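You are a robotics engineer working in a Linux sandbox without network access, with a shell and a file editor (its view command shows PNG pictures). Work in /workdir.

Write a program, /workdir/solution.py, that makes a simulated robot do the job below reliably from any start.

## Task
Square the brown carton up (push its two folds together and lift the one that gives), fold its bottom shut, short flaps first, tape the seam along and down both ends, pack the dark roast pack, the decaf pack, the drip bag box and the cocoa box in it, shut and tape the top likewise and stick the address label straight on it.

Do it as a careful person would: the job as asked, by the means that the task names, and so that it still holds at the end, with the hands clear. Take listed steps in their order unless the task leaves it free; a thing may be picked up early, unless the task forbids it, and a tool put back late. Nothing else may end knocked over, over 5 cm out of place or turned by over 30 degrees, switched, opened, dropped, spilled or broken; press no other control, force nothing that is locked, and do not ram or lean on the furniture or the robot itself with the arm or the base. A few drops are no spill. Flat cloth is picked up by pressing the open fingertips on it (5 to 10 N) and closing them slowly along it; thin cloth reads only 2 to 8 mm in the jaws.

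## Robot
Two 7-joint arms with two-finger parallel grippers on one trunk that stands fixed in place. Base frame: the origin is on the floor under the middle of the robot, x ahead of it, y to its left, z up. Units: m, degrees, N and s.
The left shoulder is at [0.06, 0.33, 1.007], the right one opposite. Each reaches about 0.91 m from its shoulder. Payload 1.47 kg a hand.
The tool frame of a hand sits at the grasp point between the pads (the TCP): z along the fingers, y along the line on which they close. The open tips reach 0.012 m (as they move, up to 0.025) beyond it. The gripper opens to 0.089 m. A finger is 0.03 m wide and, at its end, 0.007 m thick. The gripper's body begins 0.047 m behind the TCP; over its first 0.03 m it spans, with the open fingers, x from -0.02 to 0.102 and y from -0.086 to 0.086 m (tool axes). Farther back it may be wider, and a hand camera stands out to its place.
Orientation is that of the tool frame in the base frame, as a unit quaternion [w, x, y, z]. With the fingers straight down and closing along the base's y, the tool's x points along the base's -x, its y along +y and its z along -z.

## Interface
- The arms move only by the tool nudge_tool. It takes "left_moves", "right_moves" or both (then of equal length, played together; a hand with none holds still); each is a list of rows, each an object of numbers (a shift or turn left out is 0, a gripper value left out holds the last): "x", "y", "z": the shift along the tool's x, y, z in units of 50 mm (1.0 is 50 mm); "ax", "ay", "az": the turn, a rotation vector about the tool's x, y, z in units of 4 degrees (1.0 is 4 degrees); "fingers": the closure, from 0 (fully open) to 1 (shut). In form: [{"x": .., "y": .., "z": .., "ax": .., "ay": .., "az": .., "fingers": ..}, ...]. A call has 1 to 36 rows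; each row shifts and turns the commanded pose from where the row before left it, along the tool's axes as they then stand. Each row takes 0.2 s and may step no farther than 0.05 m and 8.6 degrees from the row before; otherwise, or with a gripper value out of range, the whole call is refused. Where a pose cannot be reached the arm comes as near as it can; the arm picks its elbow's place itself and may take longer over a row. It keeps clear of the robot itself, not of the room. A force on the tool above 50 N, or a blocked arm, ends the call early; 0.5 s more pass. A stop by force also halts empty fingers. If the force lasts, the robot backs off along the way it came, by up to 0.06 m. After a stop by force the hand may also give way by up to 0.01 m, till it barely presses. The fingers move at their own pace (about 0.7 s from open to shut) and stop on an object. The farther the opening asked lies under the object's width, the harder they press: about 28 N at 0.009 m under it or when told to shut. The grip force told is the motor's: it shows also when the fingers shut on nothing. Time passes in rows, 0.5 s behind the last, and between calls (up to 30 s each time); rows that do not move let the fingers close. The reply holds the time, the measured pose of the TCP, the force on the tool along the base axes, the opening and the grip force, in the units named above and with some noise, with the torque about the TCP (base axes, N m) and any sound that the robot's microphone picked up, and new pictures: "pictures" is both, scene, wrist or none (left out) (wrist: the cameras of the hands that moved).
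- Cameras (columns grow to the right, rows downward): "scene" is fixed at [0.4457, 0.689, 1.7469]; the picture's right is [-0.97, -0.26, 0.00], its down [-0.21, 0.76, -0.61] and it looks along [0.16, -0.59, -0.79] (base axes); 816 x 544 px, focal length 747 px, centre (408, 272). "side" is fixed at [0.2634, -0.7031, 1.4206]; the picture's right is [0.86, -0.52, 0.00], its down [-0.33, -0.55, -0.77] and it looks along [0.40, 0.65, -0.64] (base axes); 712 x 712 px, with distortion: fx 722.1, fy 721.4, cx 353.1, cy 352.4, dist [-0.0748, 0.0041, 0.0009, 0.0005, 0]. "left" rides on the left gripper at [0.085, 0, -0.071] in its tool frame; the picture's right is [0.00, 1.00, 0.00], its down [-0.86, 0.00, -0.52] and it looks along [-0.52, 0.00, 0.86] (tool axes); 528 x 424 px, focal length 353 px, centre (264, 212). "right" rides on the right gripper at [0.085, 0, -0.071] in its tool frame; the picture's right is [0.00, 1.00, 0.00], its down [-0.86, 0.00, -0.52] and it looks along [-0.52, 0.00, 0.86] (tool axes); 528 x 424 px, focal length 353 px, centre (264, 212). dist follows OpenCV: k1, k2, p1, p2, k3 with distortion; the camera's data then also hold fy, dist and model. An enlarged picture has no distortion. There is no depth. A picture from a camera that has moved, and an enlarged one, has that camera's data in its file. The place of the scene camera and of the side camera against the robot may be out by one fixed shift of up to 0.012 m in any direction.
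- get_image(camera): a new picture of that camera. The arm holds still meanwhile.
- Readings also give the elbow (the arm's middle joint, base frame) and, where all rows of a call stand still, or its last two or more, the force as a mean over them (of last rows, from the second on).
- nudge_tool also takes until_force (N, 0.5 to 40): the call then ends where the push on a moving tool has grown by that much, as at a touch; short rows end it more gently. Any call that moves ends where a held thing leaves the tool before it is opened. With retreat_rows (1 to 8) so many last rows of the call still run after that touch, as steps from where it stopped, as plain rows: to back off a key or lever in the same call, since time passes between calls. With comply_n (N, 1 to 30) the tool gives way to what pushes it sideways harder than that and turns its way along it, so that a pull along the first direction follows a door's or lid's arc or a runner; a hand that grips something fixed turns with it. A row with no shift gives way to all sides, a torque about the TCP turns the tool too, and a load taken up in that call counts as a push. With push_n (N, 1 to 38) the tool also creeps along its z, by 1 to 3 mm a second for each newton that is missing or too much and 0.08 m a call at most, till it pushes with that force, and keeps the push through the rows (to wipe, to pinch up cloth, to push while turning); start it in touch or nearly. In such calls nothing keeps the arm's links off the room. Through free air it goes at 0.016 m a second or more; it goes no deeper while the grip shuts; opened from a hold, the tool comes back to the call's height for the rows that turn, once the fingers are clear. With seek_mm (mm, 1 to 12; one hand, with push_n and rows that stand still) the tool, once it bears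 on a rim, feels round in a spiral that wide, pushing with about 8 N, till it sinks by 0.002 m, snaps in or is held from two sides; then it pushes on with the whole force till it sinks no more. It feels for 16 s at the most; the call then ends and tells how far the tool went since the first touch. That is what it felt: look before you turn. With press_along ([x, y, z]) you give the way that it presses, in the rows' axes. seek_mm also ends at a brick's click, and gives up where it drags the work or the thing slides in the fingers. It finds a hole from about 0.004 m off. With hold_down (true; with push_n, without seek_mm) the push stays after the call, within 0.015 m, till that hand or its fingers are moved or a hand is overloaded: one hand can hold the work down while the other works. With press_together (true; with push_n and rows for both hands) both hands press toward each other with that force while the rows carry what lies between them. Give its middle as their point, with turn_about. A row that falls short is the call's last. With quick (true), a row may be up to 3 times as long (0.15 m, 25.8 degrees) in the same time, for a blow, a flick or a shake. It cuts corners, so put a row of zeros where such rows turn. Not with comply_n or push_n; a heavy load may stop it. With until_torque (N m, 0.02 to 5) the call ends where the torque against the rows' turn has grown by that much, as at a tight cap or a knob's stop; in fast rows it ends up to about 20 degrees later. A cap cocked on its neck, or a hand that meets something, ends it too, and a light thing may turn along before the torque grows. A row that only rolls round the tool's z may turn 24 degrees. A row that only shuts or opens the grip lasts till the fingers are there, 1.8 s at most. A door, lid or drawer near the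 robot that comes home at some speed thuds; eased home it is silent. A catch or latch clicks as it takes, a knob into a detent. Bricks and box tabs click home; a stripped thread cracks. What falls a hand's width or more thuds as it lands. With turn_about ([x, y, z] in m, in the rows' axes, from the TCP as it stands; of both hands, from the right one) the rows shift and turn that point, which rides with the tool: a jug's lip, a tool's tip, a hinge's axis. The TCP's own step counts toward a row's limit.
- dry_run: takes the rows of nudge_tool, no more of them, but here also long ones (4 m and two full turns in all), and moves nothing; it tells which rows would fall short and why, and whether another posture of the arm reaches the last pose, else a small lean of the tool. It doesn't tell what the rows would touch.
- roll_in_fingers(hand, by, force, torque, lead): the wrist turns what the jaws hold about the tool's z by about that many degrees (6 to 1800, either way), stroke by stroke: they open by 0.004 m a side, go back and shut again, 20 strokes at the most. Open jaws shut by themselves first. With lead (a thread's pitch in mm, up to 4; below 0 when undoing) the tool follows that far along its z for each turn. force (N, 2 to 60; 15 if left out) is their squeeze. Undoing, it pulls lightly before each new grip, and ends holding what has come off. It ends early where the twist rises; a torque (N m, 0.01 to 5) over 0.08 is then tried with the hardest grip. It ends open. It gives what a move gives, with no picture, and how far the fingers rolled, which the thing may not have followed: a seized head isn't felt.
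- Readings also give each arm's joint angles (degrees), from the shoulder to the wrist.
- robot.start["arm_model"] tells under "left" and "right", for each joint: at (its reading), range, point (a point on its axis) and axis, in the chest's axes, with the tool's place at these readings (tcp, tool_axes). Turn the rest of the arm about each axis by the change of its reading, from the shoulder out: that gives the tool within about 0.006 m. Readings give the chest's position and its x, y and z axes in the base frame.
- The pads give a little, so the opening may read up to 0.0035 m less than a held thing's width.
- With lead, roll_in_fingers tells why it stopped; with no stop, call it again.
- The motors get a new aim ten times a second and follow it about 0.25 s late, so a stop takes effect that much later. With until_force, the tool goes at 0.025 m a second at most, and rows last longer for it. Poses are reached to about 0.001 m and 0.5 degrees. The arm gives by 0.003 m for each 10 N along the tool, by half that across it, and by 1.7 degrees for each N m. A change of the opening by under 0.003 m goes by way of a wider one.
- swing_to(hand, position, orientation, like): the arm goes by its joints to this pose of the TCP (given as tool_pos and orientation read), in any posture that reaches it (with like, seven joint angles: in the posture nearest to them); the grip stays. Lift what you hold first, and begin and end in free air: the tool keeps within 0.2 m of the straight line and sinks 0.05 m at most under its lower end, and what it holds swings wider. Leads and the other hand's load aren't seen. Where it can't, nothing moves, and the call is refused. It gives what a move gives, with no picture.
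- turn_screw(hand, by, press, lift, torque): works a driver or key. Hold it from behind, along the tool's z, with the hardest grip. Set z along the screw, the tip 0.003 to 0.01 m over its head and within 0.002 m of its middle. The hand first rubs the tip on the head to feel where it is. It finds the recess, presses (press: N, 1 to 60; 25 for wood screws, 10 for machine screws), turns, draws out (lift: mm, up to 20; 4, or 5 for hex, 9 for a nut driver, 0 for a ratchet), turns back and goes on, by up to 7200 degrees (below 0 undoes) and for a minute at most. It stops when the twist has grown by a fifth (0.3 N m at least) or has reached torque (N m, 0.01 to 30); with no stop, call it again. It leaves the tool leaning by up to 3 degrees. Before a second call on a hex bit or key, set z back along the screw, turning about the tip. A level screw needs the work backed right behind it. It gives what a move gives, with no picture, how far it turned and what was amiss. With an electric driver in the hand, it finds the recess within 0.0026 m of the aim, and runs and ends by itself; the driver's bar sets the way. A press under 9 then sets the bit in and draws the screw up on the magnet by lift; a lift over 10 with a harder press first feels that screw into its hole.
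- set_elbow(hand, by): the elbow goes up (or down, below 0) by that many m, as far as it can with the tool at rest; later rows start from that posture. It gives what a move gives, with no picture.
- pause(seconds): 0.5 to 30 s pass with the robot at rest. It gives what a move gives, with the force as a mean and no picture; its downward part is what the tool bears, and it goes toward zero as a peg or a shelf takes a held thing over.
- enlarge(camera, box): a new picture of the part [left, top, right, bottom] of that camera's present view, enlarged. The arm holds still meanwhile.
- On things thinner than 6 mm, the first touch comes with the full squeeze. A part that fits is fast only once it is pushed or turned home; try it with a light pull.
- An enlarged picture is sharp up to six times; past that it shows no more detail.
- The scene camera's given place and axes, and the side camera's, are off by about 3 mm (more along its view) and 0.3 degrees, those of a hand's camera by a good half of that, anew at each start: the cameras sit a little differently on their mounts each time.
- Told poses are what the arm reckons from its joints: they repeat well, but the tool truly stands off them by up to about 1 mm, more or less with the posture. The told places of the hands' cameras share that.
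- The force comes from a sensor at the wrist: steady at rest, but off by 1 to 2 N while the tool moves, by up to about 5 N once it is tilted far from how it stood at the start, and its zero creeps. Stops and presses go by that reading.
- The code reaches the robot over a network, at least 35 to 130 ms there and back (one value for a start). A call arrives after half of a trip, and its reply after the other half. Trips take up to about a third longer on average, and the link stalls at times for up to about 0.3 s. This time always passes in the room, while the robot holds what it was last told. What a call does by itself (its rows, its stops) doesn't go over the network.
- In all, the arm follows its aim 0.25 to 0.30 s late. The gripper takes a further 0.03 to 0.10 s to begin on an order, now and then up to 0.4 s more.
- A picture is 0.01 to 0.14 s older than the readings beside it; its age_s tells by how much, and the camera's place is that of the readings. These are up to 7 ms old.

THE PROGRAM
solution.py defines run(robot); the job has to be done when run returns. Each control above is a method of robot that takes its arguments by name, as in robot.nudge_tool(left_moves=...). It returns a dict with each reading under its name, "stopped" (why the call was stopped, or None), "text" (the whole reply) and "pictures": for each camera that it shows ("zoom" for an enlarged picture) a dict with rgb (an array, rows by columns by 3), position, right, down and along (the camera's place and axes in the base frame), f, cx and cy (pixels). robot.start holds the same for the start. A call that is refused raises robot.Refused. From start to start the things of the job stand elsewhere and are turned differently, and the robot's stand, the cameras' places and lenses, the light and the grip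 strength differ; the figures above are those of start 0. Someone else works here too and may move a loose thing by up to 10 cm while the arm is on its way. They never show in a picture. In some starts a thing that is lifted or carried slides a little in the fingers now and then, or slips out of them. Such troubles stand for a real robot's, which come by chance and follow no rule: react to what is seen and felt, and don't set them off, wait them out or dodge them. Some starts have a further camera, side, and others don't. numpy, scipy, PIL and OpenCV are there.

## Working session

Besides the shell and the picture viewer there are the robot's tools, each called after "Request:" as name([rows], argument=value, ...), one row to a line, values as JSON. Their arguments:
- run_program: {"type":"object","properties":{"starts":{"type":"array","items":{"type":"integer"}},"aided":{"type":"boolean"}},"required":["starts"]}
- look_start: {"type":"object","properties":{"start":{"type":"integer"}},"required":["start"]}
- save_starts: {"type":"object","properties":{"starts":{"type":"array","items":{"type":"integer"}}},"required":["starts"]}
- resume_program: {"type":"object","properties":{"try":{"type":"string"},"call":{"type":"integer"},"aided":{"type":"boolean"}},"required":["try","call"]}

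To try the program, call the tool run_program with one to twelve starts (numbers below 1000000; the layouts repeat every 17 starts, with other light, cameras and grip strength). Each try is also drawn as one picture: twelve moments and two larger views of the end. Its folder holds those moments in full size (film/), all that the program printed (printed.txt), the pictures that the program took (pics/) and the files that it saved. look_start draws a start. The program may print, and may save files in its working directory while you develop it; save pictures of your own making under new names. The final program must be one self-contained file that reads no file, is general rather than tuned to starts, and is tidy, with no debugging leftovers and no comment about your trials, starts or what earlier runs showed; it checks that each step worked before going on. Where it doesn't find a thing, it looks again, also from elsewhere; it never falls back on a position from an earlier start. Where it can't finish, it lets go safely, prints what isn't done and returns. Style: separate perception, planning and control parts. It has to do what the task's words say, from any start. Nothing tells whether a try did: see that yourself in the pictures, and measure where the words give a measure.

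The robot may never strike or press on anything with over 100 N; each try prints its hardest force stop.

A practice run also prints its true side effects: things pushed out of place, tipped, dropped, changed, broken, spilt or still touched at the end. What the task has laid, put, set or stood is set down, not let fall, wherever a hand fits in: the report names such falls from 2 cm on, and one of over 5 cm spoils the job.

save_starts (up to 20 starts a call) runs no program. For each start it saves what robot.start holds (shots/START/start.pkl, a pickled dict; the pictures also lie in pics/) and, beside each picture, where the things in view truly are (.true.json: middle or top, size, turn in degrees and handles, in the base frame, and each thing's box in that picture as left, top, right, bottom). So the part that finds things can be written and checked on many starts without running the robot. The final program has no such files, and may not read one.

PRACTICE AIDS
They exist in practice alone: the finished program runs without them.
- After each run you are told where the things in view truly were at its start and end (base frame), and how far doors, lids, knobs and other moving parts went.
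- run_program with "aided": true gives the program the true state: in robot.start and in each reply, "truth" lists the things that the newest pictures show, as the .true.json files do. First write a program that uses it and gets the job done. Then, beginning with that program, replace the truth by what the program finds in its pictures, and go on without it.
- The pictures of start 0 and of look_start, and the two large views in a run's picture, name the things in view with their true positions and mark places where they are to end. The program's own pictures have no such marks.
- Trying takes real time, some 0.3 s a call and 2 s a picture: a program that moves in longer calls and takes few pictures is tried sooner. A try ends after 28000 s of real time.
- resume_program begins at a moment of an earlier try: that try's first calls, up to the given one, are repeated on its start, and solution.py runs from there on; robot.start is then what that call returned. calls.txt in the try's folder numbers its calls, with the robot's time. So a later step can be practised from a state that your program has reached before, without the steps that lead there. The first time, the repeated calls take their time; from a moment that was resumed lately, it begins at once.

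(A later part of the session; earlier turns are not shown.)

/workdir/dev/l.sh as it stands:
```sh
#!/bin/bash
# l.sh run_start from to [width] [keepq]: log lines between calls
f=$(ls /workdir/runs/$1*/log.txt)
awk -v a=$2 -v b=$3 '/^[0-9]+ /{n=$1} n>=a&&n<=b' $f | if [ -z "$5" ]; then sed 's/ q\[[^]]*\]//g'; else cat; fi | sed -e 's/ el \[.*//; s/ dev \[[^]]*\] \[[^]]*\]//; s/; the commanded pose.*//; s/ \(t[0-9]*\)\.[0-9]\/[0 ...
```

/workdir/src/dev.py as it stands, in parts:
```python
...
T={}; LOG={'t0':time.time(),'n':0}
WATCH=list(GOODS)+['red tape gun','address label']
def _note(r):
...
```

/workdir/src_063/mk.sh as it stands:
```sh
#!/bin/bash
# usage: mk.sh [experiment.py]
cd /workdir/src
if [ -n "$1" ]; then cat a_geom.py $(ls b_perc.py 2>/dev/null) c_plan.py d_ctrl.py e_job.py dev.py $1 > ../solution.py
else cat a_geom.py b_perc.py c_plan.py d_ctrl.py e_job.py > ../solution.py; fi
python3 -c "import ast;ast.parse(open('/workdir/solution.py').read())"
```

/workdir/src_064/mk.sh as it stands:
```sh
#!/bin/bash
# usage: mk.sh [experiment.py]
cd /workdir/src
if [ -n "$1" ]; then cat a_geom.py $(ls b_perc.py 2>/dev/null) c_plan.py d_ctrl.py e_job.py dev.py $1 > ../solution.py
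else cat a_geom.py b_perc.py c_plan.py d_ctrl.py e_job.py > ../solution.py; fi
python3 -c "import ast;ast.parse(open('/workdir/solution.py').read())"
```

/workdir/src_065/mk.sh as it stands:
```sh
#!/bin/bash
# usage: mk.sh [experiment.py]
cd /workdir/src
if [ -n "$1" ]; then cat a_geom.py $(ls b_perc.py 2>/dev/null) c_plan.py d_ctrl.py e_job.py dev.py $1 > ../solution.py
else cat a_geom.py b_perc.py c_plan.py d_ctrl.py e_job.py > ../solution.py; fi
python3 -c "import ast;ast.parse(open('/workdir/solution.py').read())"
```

```bash
cd /workdir; f(){ dev/l.sh $1 $2 $3 170 q | grep -v "^ C\[\|^[0-9]* *$\|pic right\|^ >" | sed 's/MOVED //; s/ since.*//; s/red tape //'; echo ----; }; f 069_start20 159 170; f 069_start22 130 142; f 069_start22 334 340;  f 069_start22 360 367; f 069_start19 146 152
```

```text
 < [735 -466 767] 173.3 skew 0.0 z [-0.08 -0.05 -1.00] sup 0.79
PRINT fallen [769 -479 765] 173 -4 183 | true [769 -480 767] yaw 173 tilt 176
160 r[881 -511 847] F[0.3 0.6 -0.7] w66 q[-16 67 6 47 -1 30 -8] 
162 r[879 -509 772] F[0.2 0.3 -0.4] w66 q[-15 75 6 45 -1 24 -8] 
163 r[879 -509 772] F[-0.4 0.6 -0.2] w22 q[-15 76 6 44 -1 25 -8] 
164 r[881 -510 1100] F[-0.3 0.7 -5.7] w22 q[-15 52 6 41 -0 40 -7] 
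 gun [769 -480 767] -> [800 -485 1007] yaw 174 tilt 140
165 r[790 -495 1081] F[0.3 0.3 -4.6] w22 q[-24 37 14 60 8 56 -30] 
 gun [800 -485 1007] -> [724 -493 959] yaw -168 tilt 124
166 r[529 -553 792] F[-0.5 0.7 -3.3] w22 q[-37 25 13 116 -10 41 -30] !! stopped in row 15 (right hand): the force on the tool changed by as much as was asked
 gun [724 -493 959] -> [406 -562 731] yaw -168 tilt 160
167 r[529 -553 792] F[0.2 0.6 -0.6] w66 q[-37 25 13 116 -10 41 -30] !! thud
168 r[482 -564 801] F[0.2 0.6 -0.6] w66 q[-41 18 12 125 -8 39 -35] 
169 r[611 -509 1120] F[0.4 0.6 -0.7] w66 q[-28 26 16 58 -7 97 -26] 
170 r[450 -301 1081] F[0.5 0.9 -0.5] w66 q[-25 -36 23 134 17 60 -9] 
----
 < [745 -436 768] 176.9 skew 0.0 z [-0.09 -0.11 -0.99] sup 0.81
PRINT fallen [780 -447 766] 177 -5 187 | true [781 -443 767] yaw 177 tilt 176
131 r[893 -473 846] F[0.0 0.0 -0.3] w66 q[-19 71 21 42 -21 34 -2] 
133 r[892 -469 770] F[-0.2 0.1 -0.2] w66 q[-18 81 21 37 -20 29 -4] 
134 r[892 -469 771] F[0.3 0.7 0.2] w22 q[-18 80 21 37 -20 29 -4] 
 cocoa box [693 -492 761] -> [693 -496 761] yaw -29 tilt 0
 gun [781 -443 767] -> [781 -446 767] yaw 177 tilt 176
135 r[892 -470 1099] F[-0.1 0.4 -4.4] w22 q[-20 55 26 38 -20 42 -3] 
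 cocoa box [693 -496 761] -> [768 -531 761] yaw -34 tilt 0
 gun [781 -446 767] -> [831 -452 984] yaw 179 tilt 126
136 r[787 -588 1079] F[-0.1 0.2 -4.3] w22 q[-35 48 29 43 -9 63 -23] 
 gun [831 -452 984] -> [779 -571 933] yaw -174 tilt 96
137 r[724 -592 1036] F[-0.2 0.1 -1.5] w22 q[-63 29 46 95 2 24 -34] !! stopped in row 5 (right hand): the force on the tool changed by as much as was asked
 gun [779 -571 933] -> [749 -577 892] yaw -11 tilt 83
138 r[725 -591 1036] F[0.0 0.3 -0.1] w66 q[-63 30 46 95 2 23 -35] 
 gun [749 -577 892] -> [671 -674 769] yaw -53 tilt 0
139 r[675 -595 1045] F[-0.1 0.2 0.0] w66 q[-76 22 56 106 11 22 -43] 
140 r[612 -574 1119] F[0.3 0.3 0.0] w66 q[-42 37 38 45 -22 103 -19] 
141 r[452 -300 1079] F[0.2 0.3 -0.3] w66 q[-46 -44 37 134 32 66 -22] 
142 r[452 -299 1079] F[-0.1 0.3 0.0] w66 q[-46 -44 37 134 32 66 -22] 
----
 < [698 -701 766] -53.4 skew 0.0 z [0.01 0.04 1.00] sup 0.85
PRINT fallen [670 -678 766] -53 -1 -2 | true [671 -674 769] yaw -53 tilt 0
335 r[583 -588 843] F[0.3 0.1 0.6] w66 q[-16 30 -12 98 8 53 22] 
337 r[582 -588 768] F[0.4 0.3 0.1] w66 q[-17 37 -11 100 10 44 21] 
338 r[582 -588 768] F[0.3 0.2 0.2] w22 q[-17 37 -11 100 10 44 21] 
 gun [671 -674 769] -> [669 -676 769] yaw -53 tilt 0
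339 r[582 -589 1046] F[0.9 0.4 0.0] w0 q[-16 22 -14 76 5 82 24] !! stopped in row 17 (right hand): the held thing left the tool
 decaf pack [577 -459 762] -> [570 -452 762] yaw -5 tilt 0
 gun [669 -676 769] -> [665 -468 791] yaw -124 tilt 90
PRINT While fetching the tape gun: it has slipped out of the fingers.
340 pic scene fetching the tape gun
 gun [665 -468 791] -> [665 -466 790] yaw -124 tilt 89
----
 < [648 -500 790] -123.1 skew 0.0 z [0.85 -0.53 0.05] sup 0.84
PRINT fallen [667 -470 785] -123 -21 -87 | true [667 -465 789] yaw -124 tilt 90
361 r[735 -367 843] F[0.0 0.3 0.1] w66 q[-9 49 10 65 -8 66 -57] 
363 r[733 -366 767] F[0.3 0.1 0.1] w66 q[-9 54 9 69 -9 57 -57] 
364 r[733 -366 767] F[0.0 0.4 0.0] w34 q[-9 55 9 68 -9 57 -57] 
 gun [667 -465 789] -> [669 -466 789] yaw -123 tilt 90
365 r[733 -368 1099] F[0.3 0.3 -4.1] w34 q[-8 37 11 47 -7 85 -58] 
 gun [669 -466 789] -> [748 -389 967] yaw -43 tilt 80
366 r[682 -592 1107] F[0.2 0.4 -4.0] w34 q[-25 49 2 23 4 98 -27] !! row 19 (row 19: the arm is stretched; short by 0.017 m and 2.0 degrees)
 gun [748 -389 967] -> [684 -592 966] yaw 3 tilt 90
PRINT While fetching the tape gun: a pose is out of reach.
367 pic scene fetching the tape gun
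----
 < [881 -118 767] 2.7 skew 0.0 z [0.00 0.02 1.00] sup 0.90
PRINT fallen [846 -128 767] 3 0 -1 | true [695 -99 1212] yaw 44 tilt 92
147 r[723 -149 843] F[0.7 -0.2 0.5] w66 q[-4 58 38 58 -33 73 26] 
 gun [695 -99 1212] -> [842 -127 769] yaw 2 tilt 0
149 r[723 -151 768] F[0.7 0.0 0.5] w66 q[-4 63 35 61 -35 66 27] 
150 r[722 -152 768] F[-0.4 -0.7 0.7] w22 q[-4 63 35 61 -34 66 27] 
151 r[723 -152 1046] F[0.1 -0.4 1.1] w0 q[1 49 38 40 -29 90 22] !! stopped in row 17 (right hand): the held thing left the tool
 gun [842 -128 769] -> [701 -8 770] yaw -109 tilt 1
PRINT While fetching the tape gun: it has slipped out of the fingers.
152 pic scene fetching the tape gun
 gun [701 -8 770] -> [699 -8 769] yaw -108 tilt 0
----
```

```bash
cd /workdir; f(){ dev/l.sh $1 $2 $3 170 q | grep -v "^ C\[\|^[0-9]* *$\|pic right\|^ >" | sed 's/MOVED //; s/ since.*//; s/red tape //'; echo ----; }; grep "PRINT" runs/069_start18/log.txt | head -8 | cut -c1-120; f 069_start18 259 268;  f 069_start18 285 286; for s in 21:106 21:881 25:908; do n=${s#*:}; f 069_start${s%:*} $n $n | head -3; done
```

```text
PRINT DROP row 35 from [700 -188 1221]
PRINT While taping its bottom: injected.
PRINT    not done: taping its bottom
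PRINT   fallen [864 -319 777] 177 -8 194 | true [867 -321 776] yaw 177 tilt 164
PRINT   fallen [821 -323 770] 165 -4 180 | true [824 -325 767] yaw 165 tilt 176
PRINT   fallen [814 -307 768] 163 -4 179 | true [816 -310 767] yaw 163 tilt 176
PRINT   fallen [798 -291 768] 162 -4 179 | true [800 -293 767] yaw 163 tilt 176
PRINT While taping its bottom: it has not worked in 4 tries.
 < [732 -510 813] -75.0 skew 0.0 z [0.95 0.28 0.10] sup 0.72
PRINT fallen [722 -475 812] -75 -15 276 | true [718 -476 796] yaw -76 tilt 90
260 r[688 -356 874] F[-0.1 0.4 0.0] w66 q[-5 33 13 91 -41 59 -78] 
262 r[687 -355 796] F[0.4 0.5 0.3] w66 q[-4 40 11 92 -45 51 -72] 
263 r[688 -356 796] F[0.2 -0.7 0.4] w34 q[-4 40 11 92 -45 51 -72] 
 gun [718 -476 796] -> [723 -475 796] yaw -74 tilt 90
264 r[686 -356 1099] F[0.1 0.3 -4.2] w34 q[-2 28 15 64 -34 87 -95] 
 cocoa box [738 -412 761] -> [721 -338 761] yaw -86 tilt 0
 gun [723 -475 796] -> [698 -395 979] yaw -74 tilt 90
265 r[828 -493 1085] F[-0.2 0.3 -3.3] w34 q[-17 59 5 19 10 72 -26] 
 gun [698 -395 979] -> [854 -488 956] yaw 11 tilt 90
266 r[689 -518 1022] F[-0.6 0.3 -0.3] w34 q[-46 13 30 111 65 19 -86] !! stopped in row 8 (right hand): the force on the tool changed by as much as was asked
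 gun [854 -488 956] -> [743 -509 902] yaw 10 tilt 90
267 r[689 -519 1022] F[-0.4 0.0 0.9] w66 q[-47 14 30 111 66 19 -88] 
 cocoa box [721 -338 761] -> [723 -326 761] yaw -76 tilt 0
 gun [743 -509 902] -> [900 -393 771] yaw -168 tilt 1
268 r[640 -528 1032] F[0.1 0.2 0.8] w66 q[-51 4 29 119 72 25 -93] 
 gun [900 -393 771] -> [899 -389 769] yaw -167 tilt 0
----
 < [867 -405 769] -166.5 skew 0.0 z [0.03 -0.03 1.00] sup 0.80
PRINT fallen [899 -389 769] -167 -1 -2 | true [899 -389 769] yaw -167 tilt 0
286 r[792 -406 1029] F[0.0 0.0 0.8] w0 q[-175 -68 87 26 -83 -65 162] !! row 3 (row 3: joint 1 at its end (1 is at the shoulder); short by 0.021 m and 3.0 degrees)
PRINT While fetching the tape gun: a pose is out of reach.
----
106 r[693 -467 912] F[-0.1 0.4 -0.9] w0 q[-22 39 14 71 -9 70 -15] !! stopped in row 10 (right hand): the held thing left the tool
 gun [789 -436 769] -> [741 -465 769] yaw 7 tilt 0
PRINT While taping its bottom: it has slipped out of the fingers.
881 r[667 -454 992] F[-0.3 0.4 -1.6] w0 q[-21 29 10 75 3 75 -19] !! stopped in row 8 (right hand): the held thing left the tool
 gun [703 -376 1139] -> [776 -399 769] yaw 32 tilt 0
PRINT While taping its top: it has slipped out of the fingers.
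908 r[704 -399 915] F[-0.1 -0.4 -0.3] w0 q[-15 39 13 71 -9 71 -1] !! stopped in row 9 (right hand): the held thing left the tool
 gun [710 -377 1141] -> [618 -446 769] yaw 23 tilt 0
PRINT While taping its top: it has slipped out of the fingers.
```

```bash
cd /workdir && wc -l src/*.py && cat src/mk.sh
```

```text
   153 src/a_geom.py
   376 src/b_perc.py
   574 src/c_plan.py
   174 src/d_ctrl.py
    89 src/dev.py
   782 src/e_job.py
    11 src/x1.py
    26 src/x10.py
     1 src/x11.py
    29 src/x12.py
    42 src/x13.py
    12 src/x2.py
    11 src/x3.py
    19 src/x4.py
     7 src/x5.py
    11 src/x6.py
     8 src/x7.py
     8 src/x8.py
    25 src/x9.py
  2358 total
#!/bin/bash
# usage: mk.sh [experiment.py]   (lines marked '#N ' are dev-only notes)
cd /workdir/src
if [ -n "$1" ]; then cat a_geom.py b_perc.py c_plan.py d_ctrl.py e_job.py dev.py $1 | sed 's/^\( *\)#N /\1/' > ../solution.py
else cat a_geom.py b_perc.py c_plan.py d_ctrl.py e_job.py | sed '/^ *#N /d' > ../solution.py; fi
python3 -c "import ast;ast.parse(open('/workdir/solution.py').read())"
```

```bash
cd /workdir && cat src/e_job.py
```

```text
# ----------------------------------------------------------------------------------------------
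# Looking: takes the cameras to their viewpoints and keeps what is known of the table
# ----------------------------------------------------------------------------------------------
class Scene:
    def __init__(self, arms):
        self.arms, self.greys = arms, {}
        self.flat = self.box = self.gun = self.label = None
        self.work = self.gun_place = None       # where the carton is worked on, and where the gun belongs
        self.goods, self.hand_for, self.packed = {}, {}, []
        self.views = []

    def view(self, hand):
        view = View(self.arms.picture(hand), self.arms.width(hand), self.greys.get(hand))
        self.greys[hand] = view.grey
        return view

    def views_from(self, poses):
        self.arms.go_both(poses, widths=dict.fromkeys(poses, FULL_WIDTH))
        self.views = [self.view(hand) for hand in poses]
        return self.views

    def look(self, what, find, *viewpoints):
        """Go to one viewpoint ({hand: pose}) after the other until find sees the thing."""
        for poses in viewpoints:
            found = find(self.views_from(poses))
            if found is not None:
                return found
        raise Trouble('%s cannot be found' % what)

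    def see_all(self):
        views = []

        def find(new_views):
            views.extend(new_views)
            found = [find_flat(views), find_gun(views), find_label(views)] + [find_good(views, name) for name in GOODS]
            return None if None in found else found

        self.flat, self.gun, self.label, *goods = self.look('a thing of the job', find, *table_views(*HANDS))
        self.goods = dict(zip(GOODS, goods))
        self.hand_for, self.work = share_out(self.goods), work_place(self.label)

    def see_flat(self):
        self.flat = self.look('the flat carton', find_flat, *table_views(*HANDS, asides=(0.2, 0.3)))
        return self.flat

    def lies_flat(self, near):
        return find_flat(self.views_from({hand: carton_view(hand, near.point) for hand in HANDS})) is not None

    def see_good(self, name):
        hand = self.hand_for[name]
        self.goods[name] = self.look('the ' + name, lambda views: find_good(views, name),
                                     {hand: close_view(hand, self.goods[name].point)}, *table_views(*HANDS))
        return self.goods[name]

    def gun_is_handy(self):
        """Whether the gun lies on its side plate, in line with where it belongs."""
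        with suppress(Trouble):
            self.gun = self.look('the tape gun', find_gun, {'right': close_view('right', self.gun.at(-0.03))},
                                 *table_views('right'))
            return in_lane(self.gun, self.gun_place or self.gun)
        self.gun_place = self.gun_place or self.gun
        return False

    def see_fallen_gun(self):
        """Search the table for the gun, then look at it closely from two places."""
        views = self.views_from({'right': table_view('right', 0.35)})[:]

        def find(new_views):
            views.extend(new_views)
            return find_fallen_gun(views)

        rough = self.look('the tape gun', find, *table_views('right', asides=(0.15, 0.5)), *table_views(*HANDS))
        close = [self.views_from({'right': close_view('right', rough.at(-0.06) + aside * Y)})[0] for aside in (0.05, -0.05)]
        return find_fallen_gun(close, rough) or rough

    def see_label(self):
        self.label = self.look('the label', find_label, {'left': close_view('left', self.label.point)},
                               *table_views('left'))
        return self.label

    def see_carton(self, *guesses, hands=HANDS):
        """Guesses are (shape, place), the likeliest first."""
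        shape, near = guesses[0]
        middle = near.point * (1, 1, 0) + shape.middle * Z
        self.box = self.look('the carton', lambda views: find_carton(views, guesses),
                             {hand: carton_view(hand, middle) for hand in hands}, *table_views(*hands))
        self.arms.home(*hands)
        return self.box

    def solids(self, but):
        """What stands on the table, but for one good and the carton."""
        return ([good for name, good in self.goods.items() if name != but]
                + gun_blocks(self.gun) + [feeder_block(self.label)])


# ----------------------------------------------------------------------------------------------
# The job
# ----------------------------------------------------------------------------------------------
class Step:
    """A step of the job: act makes one try at it, and done looks whether it has worked."""

    TRIES = 3
    NEEDED = True       # the later steps depend on it
    LOOK_FIRST = False  # most often there is nothing to do

    def __init__(self, scene, text):
        self.scene, self.arms, self.text = scene, scene.arms, text

    def act(self):
        raise NotImplementedError

    def done(self):
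        raise NotImplementedError

    def put_back(self):
        """Set down what a hand still carries."""

    def clear_hands(self):
        """Lift both hands clear, empty them and bring them home."""
        arms = self.arms
        arms.rebase()
        for hand in sorted(HANDS, key=lambda hand: -arms.aim[hand][0][2]):
            with suppress(OutOfReach):
                arms.go(hand, *lifting_clear(hand, arms.aim[hand]), step=0.02)
        if any(arms.carrying.values()):
            self.put_back()
        arms.home()

    def let_go(self):
        """Tells whether the hands have come clear."""
        for _ in range(3):
            try:
                self.clear_hands()
                return True
            except Trouble as trouble:
                print('While letting go: %s.' % trouble)
        return False

    def carry_out(self):
        if self.LOOK_FIRST and self.done():
            return
        for _ in range(self.TRIES):
            try:
                self.act()
            except Trouble as trouble:
                print('While %s: %s.' % (self.text, trouble))
                if not self.let_go():
                    raise Trouble('the hands do not come clear') from trouble
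            if self.done():
                return
        raise Trouble('it has not worked in %d tries' % self.TRIES)


class Survey(Step):
    def act(self):
        for hand in sorted(HANDS, key=lambda hand: SIDE[hand] * self.arms.aim[hand][0][1]):
            self.arms.swing(hand, table_view(hand), READY_POSTURE)
        self.scene.see_all()

    def done(self):
        return self.scene.work is not None


class Squaring(Step):
    TRIES = 4

    def __init__(self, scene):
        super().__init__(scene, 'squaring the carton up')
        self.hinge = None       # of the opened carton

    def act(self):
        if self.hinge is None:
            self.make_room()
            self.open_up(hinge_of_flat(self.scene.see_flat()))
        else:
            self.bend_again(self.scene.box)

    def done(self):
        if self.hinge is not None and self.scene.lies_flat(tube_on(self.hinge)):
            self.hinge = None
        return self.hinge is not None and -5 < self.scene.see_carton((TUBE, tube_on(self.hinge))).skew < 16

    def make_room(self):
        """Slide the goods away from where the hands and the carton have to go."""
        def in_the_way():
            return [name for name, good in scene.goods.items() if min(good.clearance(block) for block in room) < -0.002]

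        scene = self.scene
        room = work_room(scene.flat, scene.work, scene.gun)
        for _ in range(3):
            for name in in_the_way():
                good, hand = scene.see_good(name), scene.hand_for[name]
                slide = find_clearing(hand, good, scene.solids(name), scene.label, scene.flat, scene.work, room)
                if slide is not None and name in in_the_way():
                    self.arms.slide(hand, *slide)
                    scene.see_good(name)
        if in_the_way():
            raise Trouble('the %s is in the way' % in_the_way()[0])

    def lift_fold(self, hinge):
        """Push the folds together and lift the left one; the hands feel whether it comes along."""
        arms = self.arms
        arms.go_both({hand: raised(hand, pose, 1.02) for hand, pose in squeezing(hinge, 0.02).items()},
                     squeezing(hinge, 0.012, 0.06), widths=dict.fromkeys(HANDS, 0))
        arms.settle()
        if not arms.go_both(squeezing(hinge, 0.01), guard=10):
            raise Trouble('there is no room beside the folds')
        free = arms.squeeze(hinge.y)
        arms.go_both(squeezing(hinge, -SQUEEZE), step=0.002)
        arms.go_both(*[unfolding(hinge, angle, 0) for angle in sweep(0, 10, 1)])
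        #N self.note('squeeze %.1f' % (arms.squeeze(hinge.y) - free))
        if arms.squeeze(hinge.y) - free < 8:
            raise Trouble('the fold does not give')
        arms.go_both(*[unfolding(hinge, angle, 0) for angle in sweep(10, 30, 2.5)])
        #N self.note('squeeze2 %.1f' % (arms.squeeze(hinge.y) - free))
        if arms.squeeze(hinge.y) - free < 2:
            raise Trouble('the fold has slipped off the fingertips')

    def open_up(self, hinge):
        arms, slide = self.arms, squaring_slide(hinge)
        self.lift_fold(hinge)
        arms.go_both(*[unfolding(hinge, angle, slide) for angle in sweep(30, 96, 2.5)])
        arms.go('right', *[shifted(arms.aim['right'], up * Z - aside * hinge.y)
                           for aside, up in ((0.03, 0.01), (0.06, 0.08), (0.14, 0.22))], step=0.025)
        self.hinge = Place(hinge.at(0, slide), hinge.yaw)
        self.overbend([bending(self.hinge, angle, ramp(angle, (113, 0.222), (124, 0.2)),
                               ramp(angle, (110, 0), (115, 0.004))) for angle in sweep(96, OVERBEND, 2.5)], 15)

    def bend_again(self, tube):
        if tube.skew > 0:
            raise Trouble('the walls lean too far past square')
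        self.hinge = hinge_of_tube(tube, 90 + tube.skew)
        self.arms.go('left', beside_wall(self.hinge, 75 + tube.skew), width=0)
        self.overbend([bending(self.hinge, angle) for angle in sweep(72 + tube.skew, OVERBEND, 3)], 12)

    def overbend(self, path, seconds):
        """Hold the walls well past square, so that they spring back to square."""
        arms = self.arms
        arms.go('left', *path)
        arms.wait(seconds)
        arms.go('left', *[bending(self.hinge, angle) for angle in sweep(OVERBEND, 62, 4)], beside_wall(self.hinge, 62))
        arms.home()


class Carrying(Step):
    """A step in which the carton is turned between both hands."""

    def clamp(self, box, grip):
        """Close in on the long walls; gives the gap that squeezes them firmly enough."""
        arms = self.arms
        arms.go_both(clamp_approach(box, grip), clamp_poses(box, 0.02, grip), widths={'left': 0, 'right': FULL_WIDTH})
        arms.settle()
        free, gap = arms.squeeze(box.y), 0.002
        while gap > -0.03:
            arms.go_both(clamp_poses(box, gap, grip), step=0.006)
            squeeze = arms.squeeze(box.y) - free
            if squeeze > 9:
                return gap
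            gap -= max(0.001, (10.5 - max(squeeze, 4)) / 1300)
        raise Trouble('the hands have not met the carton')

    def carry(self, box, path, grip):
        def follow(places, gap, **options):
            self.arms.go_both(*[clamp_poses(place, gap, grip) for place in places], **options)

        gap, down = self.clamp(box, grip), set_down(path[-1])
        follow([box.lifted(0.012)] + path, gap, step=0.015, turn=6)
        follow([down.lifted(0.014)], gap, step=0.015)
        follow([down], gap, step=0.004)
        follow([down], gap + 0.014, step=0.004)
        self.arms.go_both(clamp_poses(down, 0.02, grip), clamp_approach(down, grip))
        self.arms.home()


class StandingUp(Carrying):
    def act(self):
        self.carry(self.scene.box, stand_up_path(self.scene.box, self.scene.work), (0.025, -0.01))

    def done(self):
        scene = self.scene
        return scene.see_carton((BOTTOM.open, scene.work), (TUBE, scene.box), (TUBE, scene.work)).shape is BOTTOM.open


class TurningOver(Carrying):
    def act(self):
        self.carry(self.scene.box, turn_over_path(self.scene.box, self.scene.work), (0, -0.02))

    def done(self):
        """The bottom's tape now shows at the foot of the near end wall."""
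        scene = self.scene
        if tape_on_leg(scene.see_carton((TOP.open, scene.work)), scene.views[0], -1, -1) > CLEAR_TAPE:
            return True
        if tape_on_seam(scene.see_carton((BOTTOM.shut, scene.box)), scene.views[0]) < CLEAR_TAPE:
            raise Trouble('the carton lies on its side')
        return False


class Placing(Carrying):
    """Brings a carton that has been pushed aside back to the work place."""

    def act(self):
        box, work = self.scene.box, self.scene.work
        pitch = -180 if box.shape.lower else 0
        there = Place(work.point * (1, 1, 0) + (box.point[2] + 0.012) * Z, work.yaw, pitch)
        self.carry(Place(box.point, box.yaw, pitch), [there], (0, -0.02))

    def done(self):
        scene = self.scene
        return is_near(scene.see_carton((scene.box.shape, scene.work), (scene.box.shape, scene.box)), scene.work, *WORK_PLAY)


class Folding(Step):
    def __init__(self, scene, opening):
        super().__init__(scene, 'folding its %s shut' % opening.name)
        self.opening = opening

    def act(self):
        arms, box = self.arms, self.scene.box
        if box.shape is self.opening.open:
            self.fold_short_flaps()
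        else:
            arms.go('right', beside_long_flap(box, 'right'), width=0)
            self.fold_long_flap('right')
        arms.go('left', beside_long_flap(box, 'left'), width=0)
        self.fold_long_flap('left')
        arms.wait(2)
        arms.go_both(*[{hand: long_flap_pose(box, hand, angle, gap) for hand in HANDS}
                       for angle, gap in [(angle, 0) for angle in sweep(96, 36, 12)] + [(25, 0.07)]])
        arms.home()

    def done(self):
        shapes = self.opening.folded, self.opening.half_folded, self.opening.open
        box = self.scene.see_carton(*[(shape, self.scene.box) for shape in shapes])
        return box.shape is self.opening.folded and min(box.flaps.values()) > 35

    def fold_short_flaps(self):
        """Crease both, then hold them down until the right long flap lies over them."""
        arms, box = self.arms, self.scene.box
        arms.go('right', (box.at(-0.05, -0.16, RIM + 0.06), short_flap_pose(box, -1, 0)[1]), width=0)
        for end in (-1, 1):
            self.crease_short_flap(end)
        arms.go('right', beside_long_flap(box, 'right'))
        arms.go('left', shifted(short_flaps_hold(box, 0.12), 0.12 * Y), short_flaps_hold(box, 0.12), width=FULL_WIDTH)
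        arms.go('left', *[short_flaps_hold(box, height) for height in sweep(0.12, -0.008, 0.013)])
        self.fold_long_flap('right')
        arms.go('left', short_flaps_hold(box, 0.03), short_flaps_hold(box, 0.07), short_flaps_hold(box, 0.125))
< truncated lines 349-456 >
...  """Sees that the gun lies where it belongs, and carries it there if it does not."""

    NEEDED, LOOK_FIRST = False, True

    def act(self):
        Fetching(self.scene).carry_out()
        self.take_gun()
        self.return_gun()

    def done(self):
        scene = self.scene
        if scene.gun_is_handy() and is_near(scene.gun, scene.gun_place, 0.03, 18):
            scene.gun_place = None
        self.arms.home()
        return scene.gun_place is None


class Taping(GunStep):
    TRIES = 5

    def __init__(self, scene, opening):
        super().__init__(scene, 'taping its ' + opening.name)
        self.opening, self.track = opening, None

    def act(self):
        Fetching(self.scene).carry_out()
        if not is_near(self.scene.box, self.scene.work, *WORK_PLAY):
            self.arms.home()
            Placing(self.scene, 'moving the carton back').carry_out()
        self.take_gun()
        self.straighten_gun()
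        self.lay_tape()
        self.return_gun()

    def done(self):
        scene, self.track = self.scene, None
        box = scene.see_carton((self.opening.shut, scene.box), (self.opening.folded, scene.box))
        if box.shape is self.opening.folded or tape_on_seam(box, scene.views[0]) < CLEAR_TAPE:
            return False
        near, far = scene.views_from(tape_views(box))
        #N self.note('tape %.2f %.2f %.2f' % (tape_on_seam(box, near), tape_on_leg(box, near, -1), tape_on_leg(box, far, 1)))
        self.arms.home()
        return tape_on_leg(box, near, -1) > CLEAR_TAPE and tape_on_leg(box, far, 1) > FAINT_TAPE

    def put_back(self):
        self.arms.home('left')
        if self.track is not None:
            self.leave_track()
        self.return_gun()

    def straighten_gun(self):
        """The gun's weight turns it in the fingers; turn it back against the left fingertips."""
        arms = self.arms
        arms.go('right', GUN_WAYPOINT, GUN_HANGING)
        arms.home('left')
        arms.go('left', shifted(GUN_STOP, 0.12 * Y), GUN_STOP, width=0)
        arms.settle()
        for _ in range(6):
            gap = (arms.pose('left')[0] - GUN_STOP[0] + STRAIGHT.point - arms.pose('right')[0]) @ STRAIGHT.x
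            if gap < 0.001:
                break
            if not arms.shift('right', gap * STRAIGHT.x, guard=14):
                arms.shift('right', -0.05 * STRAIGHT.x)
                raise Trouble('the gun does not straighten')
        arms.shift('right', -0.05 * STRAIGHT.x)
        arms.go('left', shifted(GUN_STOP, 0.12 * Y))

    def confirm_carton(self):
        """Look again with the free hand; the earlier look with both stands unless it has moved."""
        scene, box = self.scene, self.scene.box
        if scene.see_carton((box.shape, box), hands=('left',)).gap_to(box) < 0.015:
            scene.box = box
        if not is_near(scene.box, scene.work, *WORK_PLAY):
            raise Trouble('the carton has been pushed aside')
        return scene.box

    def roll(self, normal, depth, poses, free, wanted):
        """Lead the roller over a face through poses (functions of the depth), keeping its push."""
        for pose in poses:
            self.arms.go('right', pose(depth), step=0.01)
            force = self.arms.force('right') - free
            depth += float(np.clip((wanted - force @ normal) / STIFFNESS, -0.003, 0.003))
            #N self.note('push %.1f drag %.1f depth %.1f' % (force @ normal, force @ np.cross(self.track.box.y, normal), depth * 1000))
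            if force @ np.cross(self.track.box.y, normal) > 6:
                self.arms.shift('right', 0.02 * normal)
                raise Trouble('the gun does not roll')
        return depth

    def lay_tape(self):
        arms, box = self.arms, self.confirm_carton()
        self.track = track = Track(box)
        arms.go_both({'left': (ready_pose('left')[0] + 0.04 * Z, seam_hold(box, 0)[1]), 'right': track.above()},
                     widths={'left': SEAM_HOLD_WIDTH})
        free_top = arms.force('right')
        arms.go('right', (arms.aim['right'][0], track.end_wall(END_LEG, 0)[1]))
        free_end = arms.force('right')
        arms.go('right', track.above(), track.before())
        arms.swing('right', track.before(), ELBOW_OUT_POSTURE)
        arms.set_elbow('right', box.point[2] + 0.24)
        arms.go('right', track.start_wall(START_LEG, -0.025))
        arms.go('left', seam_hold(box, 0.10), seam_hold(box, 0.07))
        arms.settle()
        arms.go('left', seam_hold(box, -0.0145), step=0.015)
        self.tape_start_wall()
        self.tape_end_wall(self.tape_seam(free_top), free_end)
        arms.go('left', flank_hold(box, 0.0), flank_hold(box, 0.03), step=0.012)
        arms.home('left')
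        self.leave_track()

    def tape_start_wall(self):
        arms, track, normal = self.arms, self.track, self.track.box.x
        free, arms.sounds = arms.force('right'), ''
        depth, push = arms.feel('right', lambda d: track.start_wall(START_LEG, d), normal, -0.013, 0.024, 1.5)
        track.lengthen(push / STIFFNESS - depth)
        #N self.note('early %.1f' % ((push / STIFFNESS - depth) * 1000))
        depth = self.roll(normal, 0.005, [partial(track.start_wall, down) for down in (START_LEG, 0.03, 0.008)], free, 5.5)
        if 'rip' not in arms.sounds:
            arms.shift('right', 0.02 * normal)
            raise Trouble('the tape does not stick')
        arms.go('right', *track.first_corner(depth, 0.0025))

    def tape_seam(self, free):
        """Once the tape holds the flaps, the left hand makes way; gives the roller's depth."""
        arms, track, box = self.arms, self.track, self.track.box
        depth = self.roll(Z, 0.005, [partial(track.top, x) for x in (0.082, 0.075)], free, 8)
        arms.go('left', seam_hold(box, 0.0), seam_hold(box, 0.025), step=0.012)
        arms.go('left', flank_hold(box, 0.03), flank_hold(box, 0.004), width=0)
        arms.go('left', flank_hold(box, -0.0125), step=0.006)
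        return self.roll(Z, depth, [partial(track.top, x) for x in (0.02, -0.045, 0.012 - END)], free, 8)

    def tape_end_wall(self, top_depth, free):
        """At the leg's foot the gun tips forward until its blade cuts the tape."""
        arms, track = self.arms, self.track
        arms.go('right', *track.second_corner(top_depth - 0.001, 0.003))
        leg = [partial(track.end_wall, down) for down in (0.006, 0.010, 0.016, 0.030, END_LEG)]
        depth = self.roll(-track.box.x, 0.004, leg, free, 5.5)
        arms.sounds = ''
        for swing in (-50, -44, -38, -32):
            arms.go('right', track.end_wall(END_LEG, depth - 0.0028, swing), step=0.02)
            if 'snap' in arms.sounds:
                break
        #N self.note('cut at %d' % swing)
        arms.go('right', track.end_wall(END_LEG, -0.03, swing), track.after())

    def leave_track(self):
        track, self.track = self.track, None
        for pose in (track.above(), track.before()):
            with suppress(OutOfReach):
                self.arms.go('right', pose)
        self.arms.set_elbow('right', 1.3)


class Packing(Step):
    TRIES = 4

    def __init__(self, scene, name):
        super().__init__(scene, 'packing the ' + name)
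        self.name, self.grasp = name, None

    @property
    def hand(self):
        return self.scene.hand_for[self.name]

    def act(self):
        self.pick()
        self.put_in()

    def done(self):
        scene, hand = self.scene, self.hand
        good = good_in_stack(scene.box, hand, scene.goods[self.name], scene.packed)
        self.arms.go(hand, self.high(stack_entry(scene.box, hand, good)))
        good = find_good([scene.view(hand)], self.name, good, (good.top - good.size[2], carton_floor(scene.box)))
        self.arms.home(hand)
        box = scene.see_carton((TOP.open, scene.box))
        if good is None or carton_block(box).distance(good.point) > -0.015:
            return False
        scene.packed.append(good)
        del scene.goods[self.name]
        return True

    def put_back(self):
        self.arms.go(self.hand, *turning(self.hand, self.arms.aim[self.hand], self.high(self.grasp)),
                     shifted(self.grasp, 0.075 * Z))
        self.set_down(self.grasp)
        self.arms.go(self.hand, shifted(self.grasp, 0.075 * Z), self.high(self.grasp))

    def high(self, pose):
        """The pose at a height where a carried good clears the carton's flaps."""
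        return raised(self.hand, pose, self.scene.box.point[2] + RIM + 0.065)

    def reach(self):
        """Bring the open hand over the good, which is first slid free if need be; gives the grasp."""
        arms, scene, hand, name = self.arms, self.scene, self.hand, self.name
        solid = scene.solids(name) + [carton_block(scene.box)]
        obstacles = solid + [label_block(scene.label)]
        for _ in range(5):
            good = scene.see_good(name)
            grasp = find_grasp(hand, good, obstacles)
            if grasp is None:
                slide = find_slide(hand, good, solid, obstacles, lambda there: find_grasp(hand, there, obstacles))
                if slide is None:
                    break
                arms.slide(hand, *slide)
                scene.goods[name] = good.moved(slide[1])
                continue
            arms.go(hand, self.high(grasp), shifted(grasp, 0.075 * Z), width=good.size[1] + GOOD_GRIP_PLAY)
            arms.settle(hand)
            near = find_good([scene.view(hand)], name, good)
            if near is not None and near.gap_to(good) < 0.012:
                scene.goods[name] = near
                return good_grasp(near, azimuth_of(grasp[1][:, 0]) + wrap(near.yaw - good.yaw, 180))
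            arms.go(hand, self.high(grasp))
        raise Trouble('it cannot be reached')

    def pick(self):
        arms, hand = self.arms, self.hand
        self.grasp = grasp = self.reach()
        width = self.scene.goods[self.name].size[1]
        arms.go(hand, shifted(grasp, 0.035 * Z))
        if not arms.go(hand, grasp, guard=8) or abs(arms.grip(hand, 0) - width) > 0.006:
            arms.grip(hand, width + GOOD_GRIP_PLAY)
            raise Trouble('the fingers have missed it')
        arms.carrying[hand] = True
        arms.go(hand, shifted(grasp, 0.02 * Z), step=0.01)
        arms.go(hand, shifted(grasp, 0.075 * Z), self.high(grasp))

    def put_in(self):
        arms, scene, hand = self.arms, self.scene, self.hand
        good = good_in_stack(scene.box, hand, scene.goods[self.name], scene.packed)
        spot, entry = good_grasp(good, good.yaw), stack_entry(scene.box, hand, good)
        arms.go(hand, *turning(hand, arms.aim[hand], self.high(entry)))
        arms.settle(hand)
        clear = max([other.top - good.top + good.size[2] for other in scene.packed] + [0]) + 0.022
        if not arms.go(hand, shifted(entry, clear * Z), shifted(spot, clear * Z), guard=9):
            raise Trouble('it does not go in')
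        self.set_down(spot)
        arms.go(hand, shifted(spot, 0.04 * Z), shifted(entry, 0.06 * Z), self.high(entry), step=0.025)

    def set_down(self, pose):
        """Lower the good until it bears, though it may have slid in the fingers, and let it go."""
        arms, hand = self.arms, self.hand
        if arms.go(hand, shifted(pose, 0.006 * Z), guard=7):
            arms.feel(hand, lambda depth: shifted(pose, -depth * Z), Z, -0.002, 0.055, 3.0)
        elif arms.aim[hand][0][2] > pose[0][2] + 0.022:
            raise Trouble('something is in its way')
        arms.release(hand, self.scene.goods[self.name].size[1] + 0.012)


class Labelling(Step):
    TRIES = 2

    def act(self):
        spot = label_spot(self.scene.box)
        self.peel(self.scene.see_label())
        self.lay(spot)

    def done(self):
        scene = self.scene
        spot = label_spot(scene.see_carton((TOP.shut, scene.box)))
        label = find_label(scene.views, spot.point[2])
        #N label is None or self.note('label %.1f %.1f %.1f' % (*(spot.axes.T @ (label.point - spot.point))[:2] * 1000, wrap(label.yaw - spot.yaw, 180)))
        return label is not None and label.gap_to(spot) < 0.02 and abs(wrap(label.yaw - spot.yaw, 180)) < 5

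    def peel(self, label):
        arms = self.arms
        arms.go('left', LABEL_WAYPOINT, label_hold(label, 22, -0.04, 0.12), label_hold(label, 20, -0.04, 0.003), width=0.028)
        arms.settle('left')
        arms.go('left', label_hold(label, 17, 0, 0.003), step=0.01)
        arms.grip('left', 0.008)
        arms.grip('left', 0)
        arms.go('left', label_hold(label, 17, 0, 0.012), label_hold(label, 17, -0.01, 0.05), step=0.005)
        arms.go('left', label_hold(label, 17, -0.02, 0.16), step=0.02)

    def lay(self, spot):
        """The far end goes down first and is dabbed on; then the near end is let go and dabbed."""
        def dab(x, y):
            arms.go('right', shifted(arms.aim['right'], (depth + 0.01) * Z), label_dab(spot, x, y, 0.01),
                    label_dab(spot, x, y, -depth), step=0.008)

        arms = self.arms
        arms.go('left', label_laying(spot, 0.12), label_laying(spot, 0.065), step=0.02)
        arms.settle('left')
        arms.go('left', *[label_laying(spot, height) for height in sweep(0.065, 0.012, 0.004)])
        arms.go('right', label_dab(spot, 0.035, 0, 0.12), label_dab(spot, 0.035, 0, 0.03), width=0)
        arms.settle('right')
        depth, _ = arms.feel('right', lambda depth: label_dab(spot, 0.035, 0, -depth), Z, 0.0, 0.02, 5)
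        dab(0, 0)
        arms.grip('left', 0.008)
        arms.shift('left', 0.003 * Z - 0.03 * spot.x, step=0.003)
        arms.shift('left', 0.06 * Z - 0.03 * spot.x)
        arms.home('left')
        for x, y in ((-1, 0), (-1, 1), (0, 1), (1, 1), (1, -1), (0, -1), (-1, -1)):
            dab(0.037 * x, 0.03 * y)
        arms.shift('right', 0.08 * Z)
        arms.home('right')


def job_steps(scene):
    return [Survey(scene, 'finding the things'),
            Squaring(scene),
            StandingUp(scene, 'standing it bottom-up'),
            Folding(scene, BOTTOM),
            Taping(scene, BOTTOM),
            Tidying(scene, 'putting the tape gun back'),
            TurningOver(scene, 'turning it over'),
            *[Packing(scene, name) for name in GOODS],
            Folding(scene, TOP),
            Taping(scene, TOP),
            Tidying(scene, 'putting the tape gun back again'),
            Labelling(scene, 'sticking the label on')]


def run(robot):
    steps, undone = job_steps(Scene(Arms(robot))), []
    while steps:
        step = steps.pop(0)
        try:
            step.carry_out()
        except Trouble as trouble:
            print('Gave up %s: %s.' % (step.text, trouble))
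            undone.append(step)
            if not step.let_go() or step.NEEDED:
                break
    if undone:
        print('Not done: %s.' % '; '.join(step.text for step in undone + steps))
    else:
        print('The carton is packed, taped and labelled.')
```

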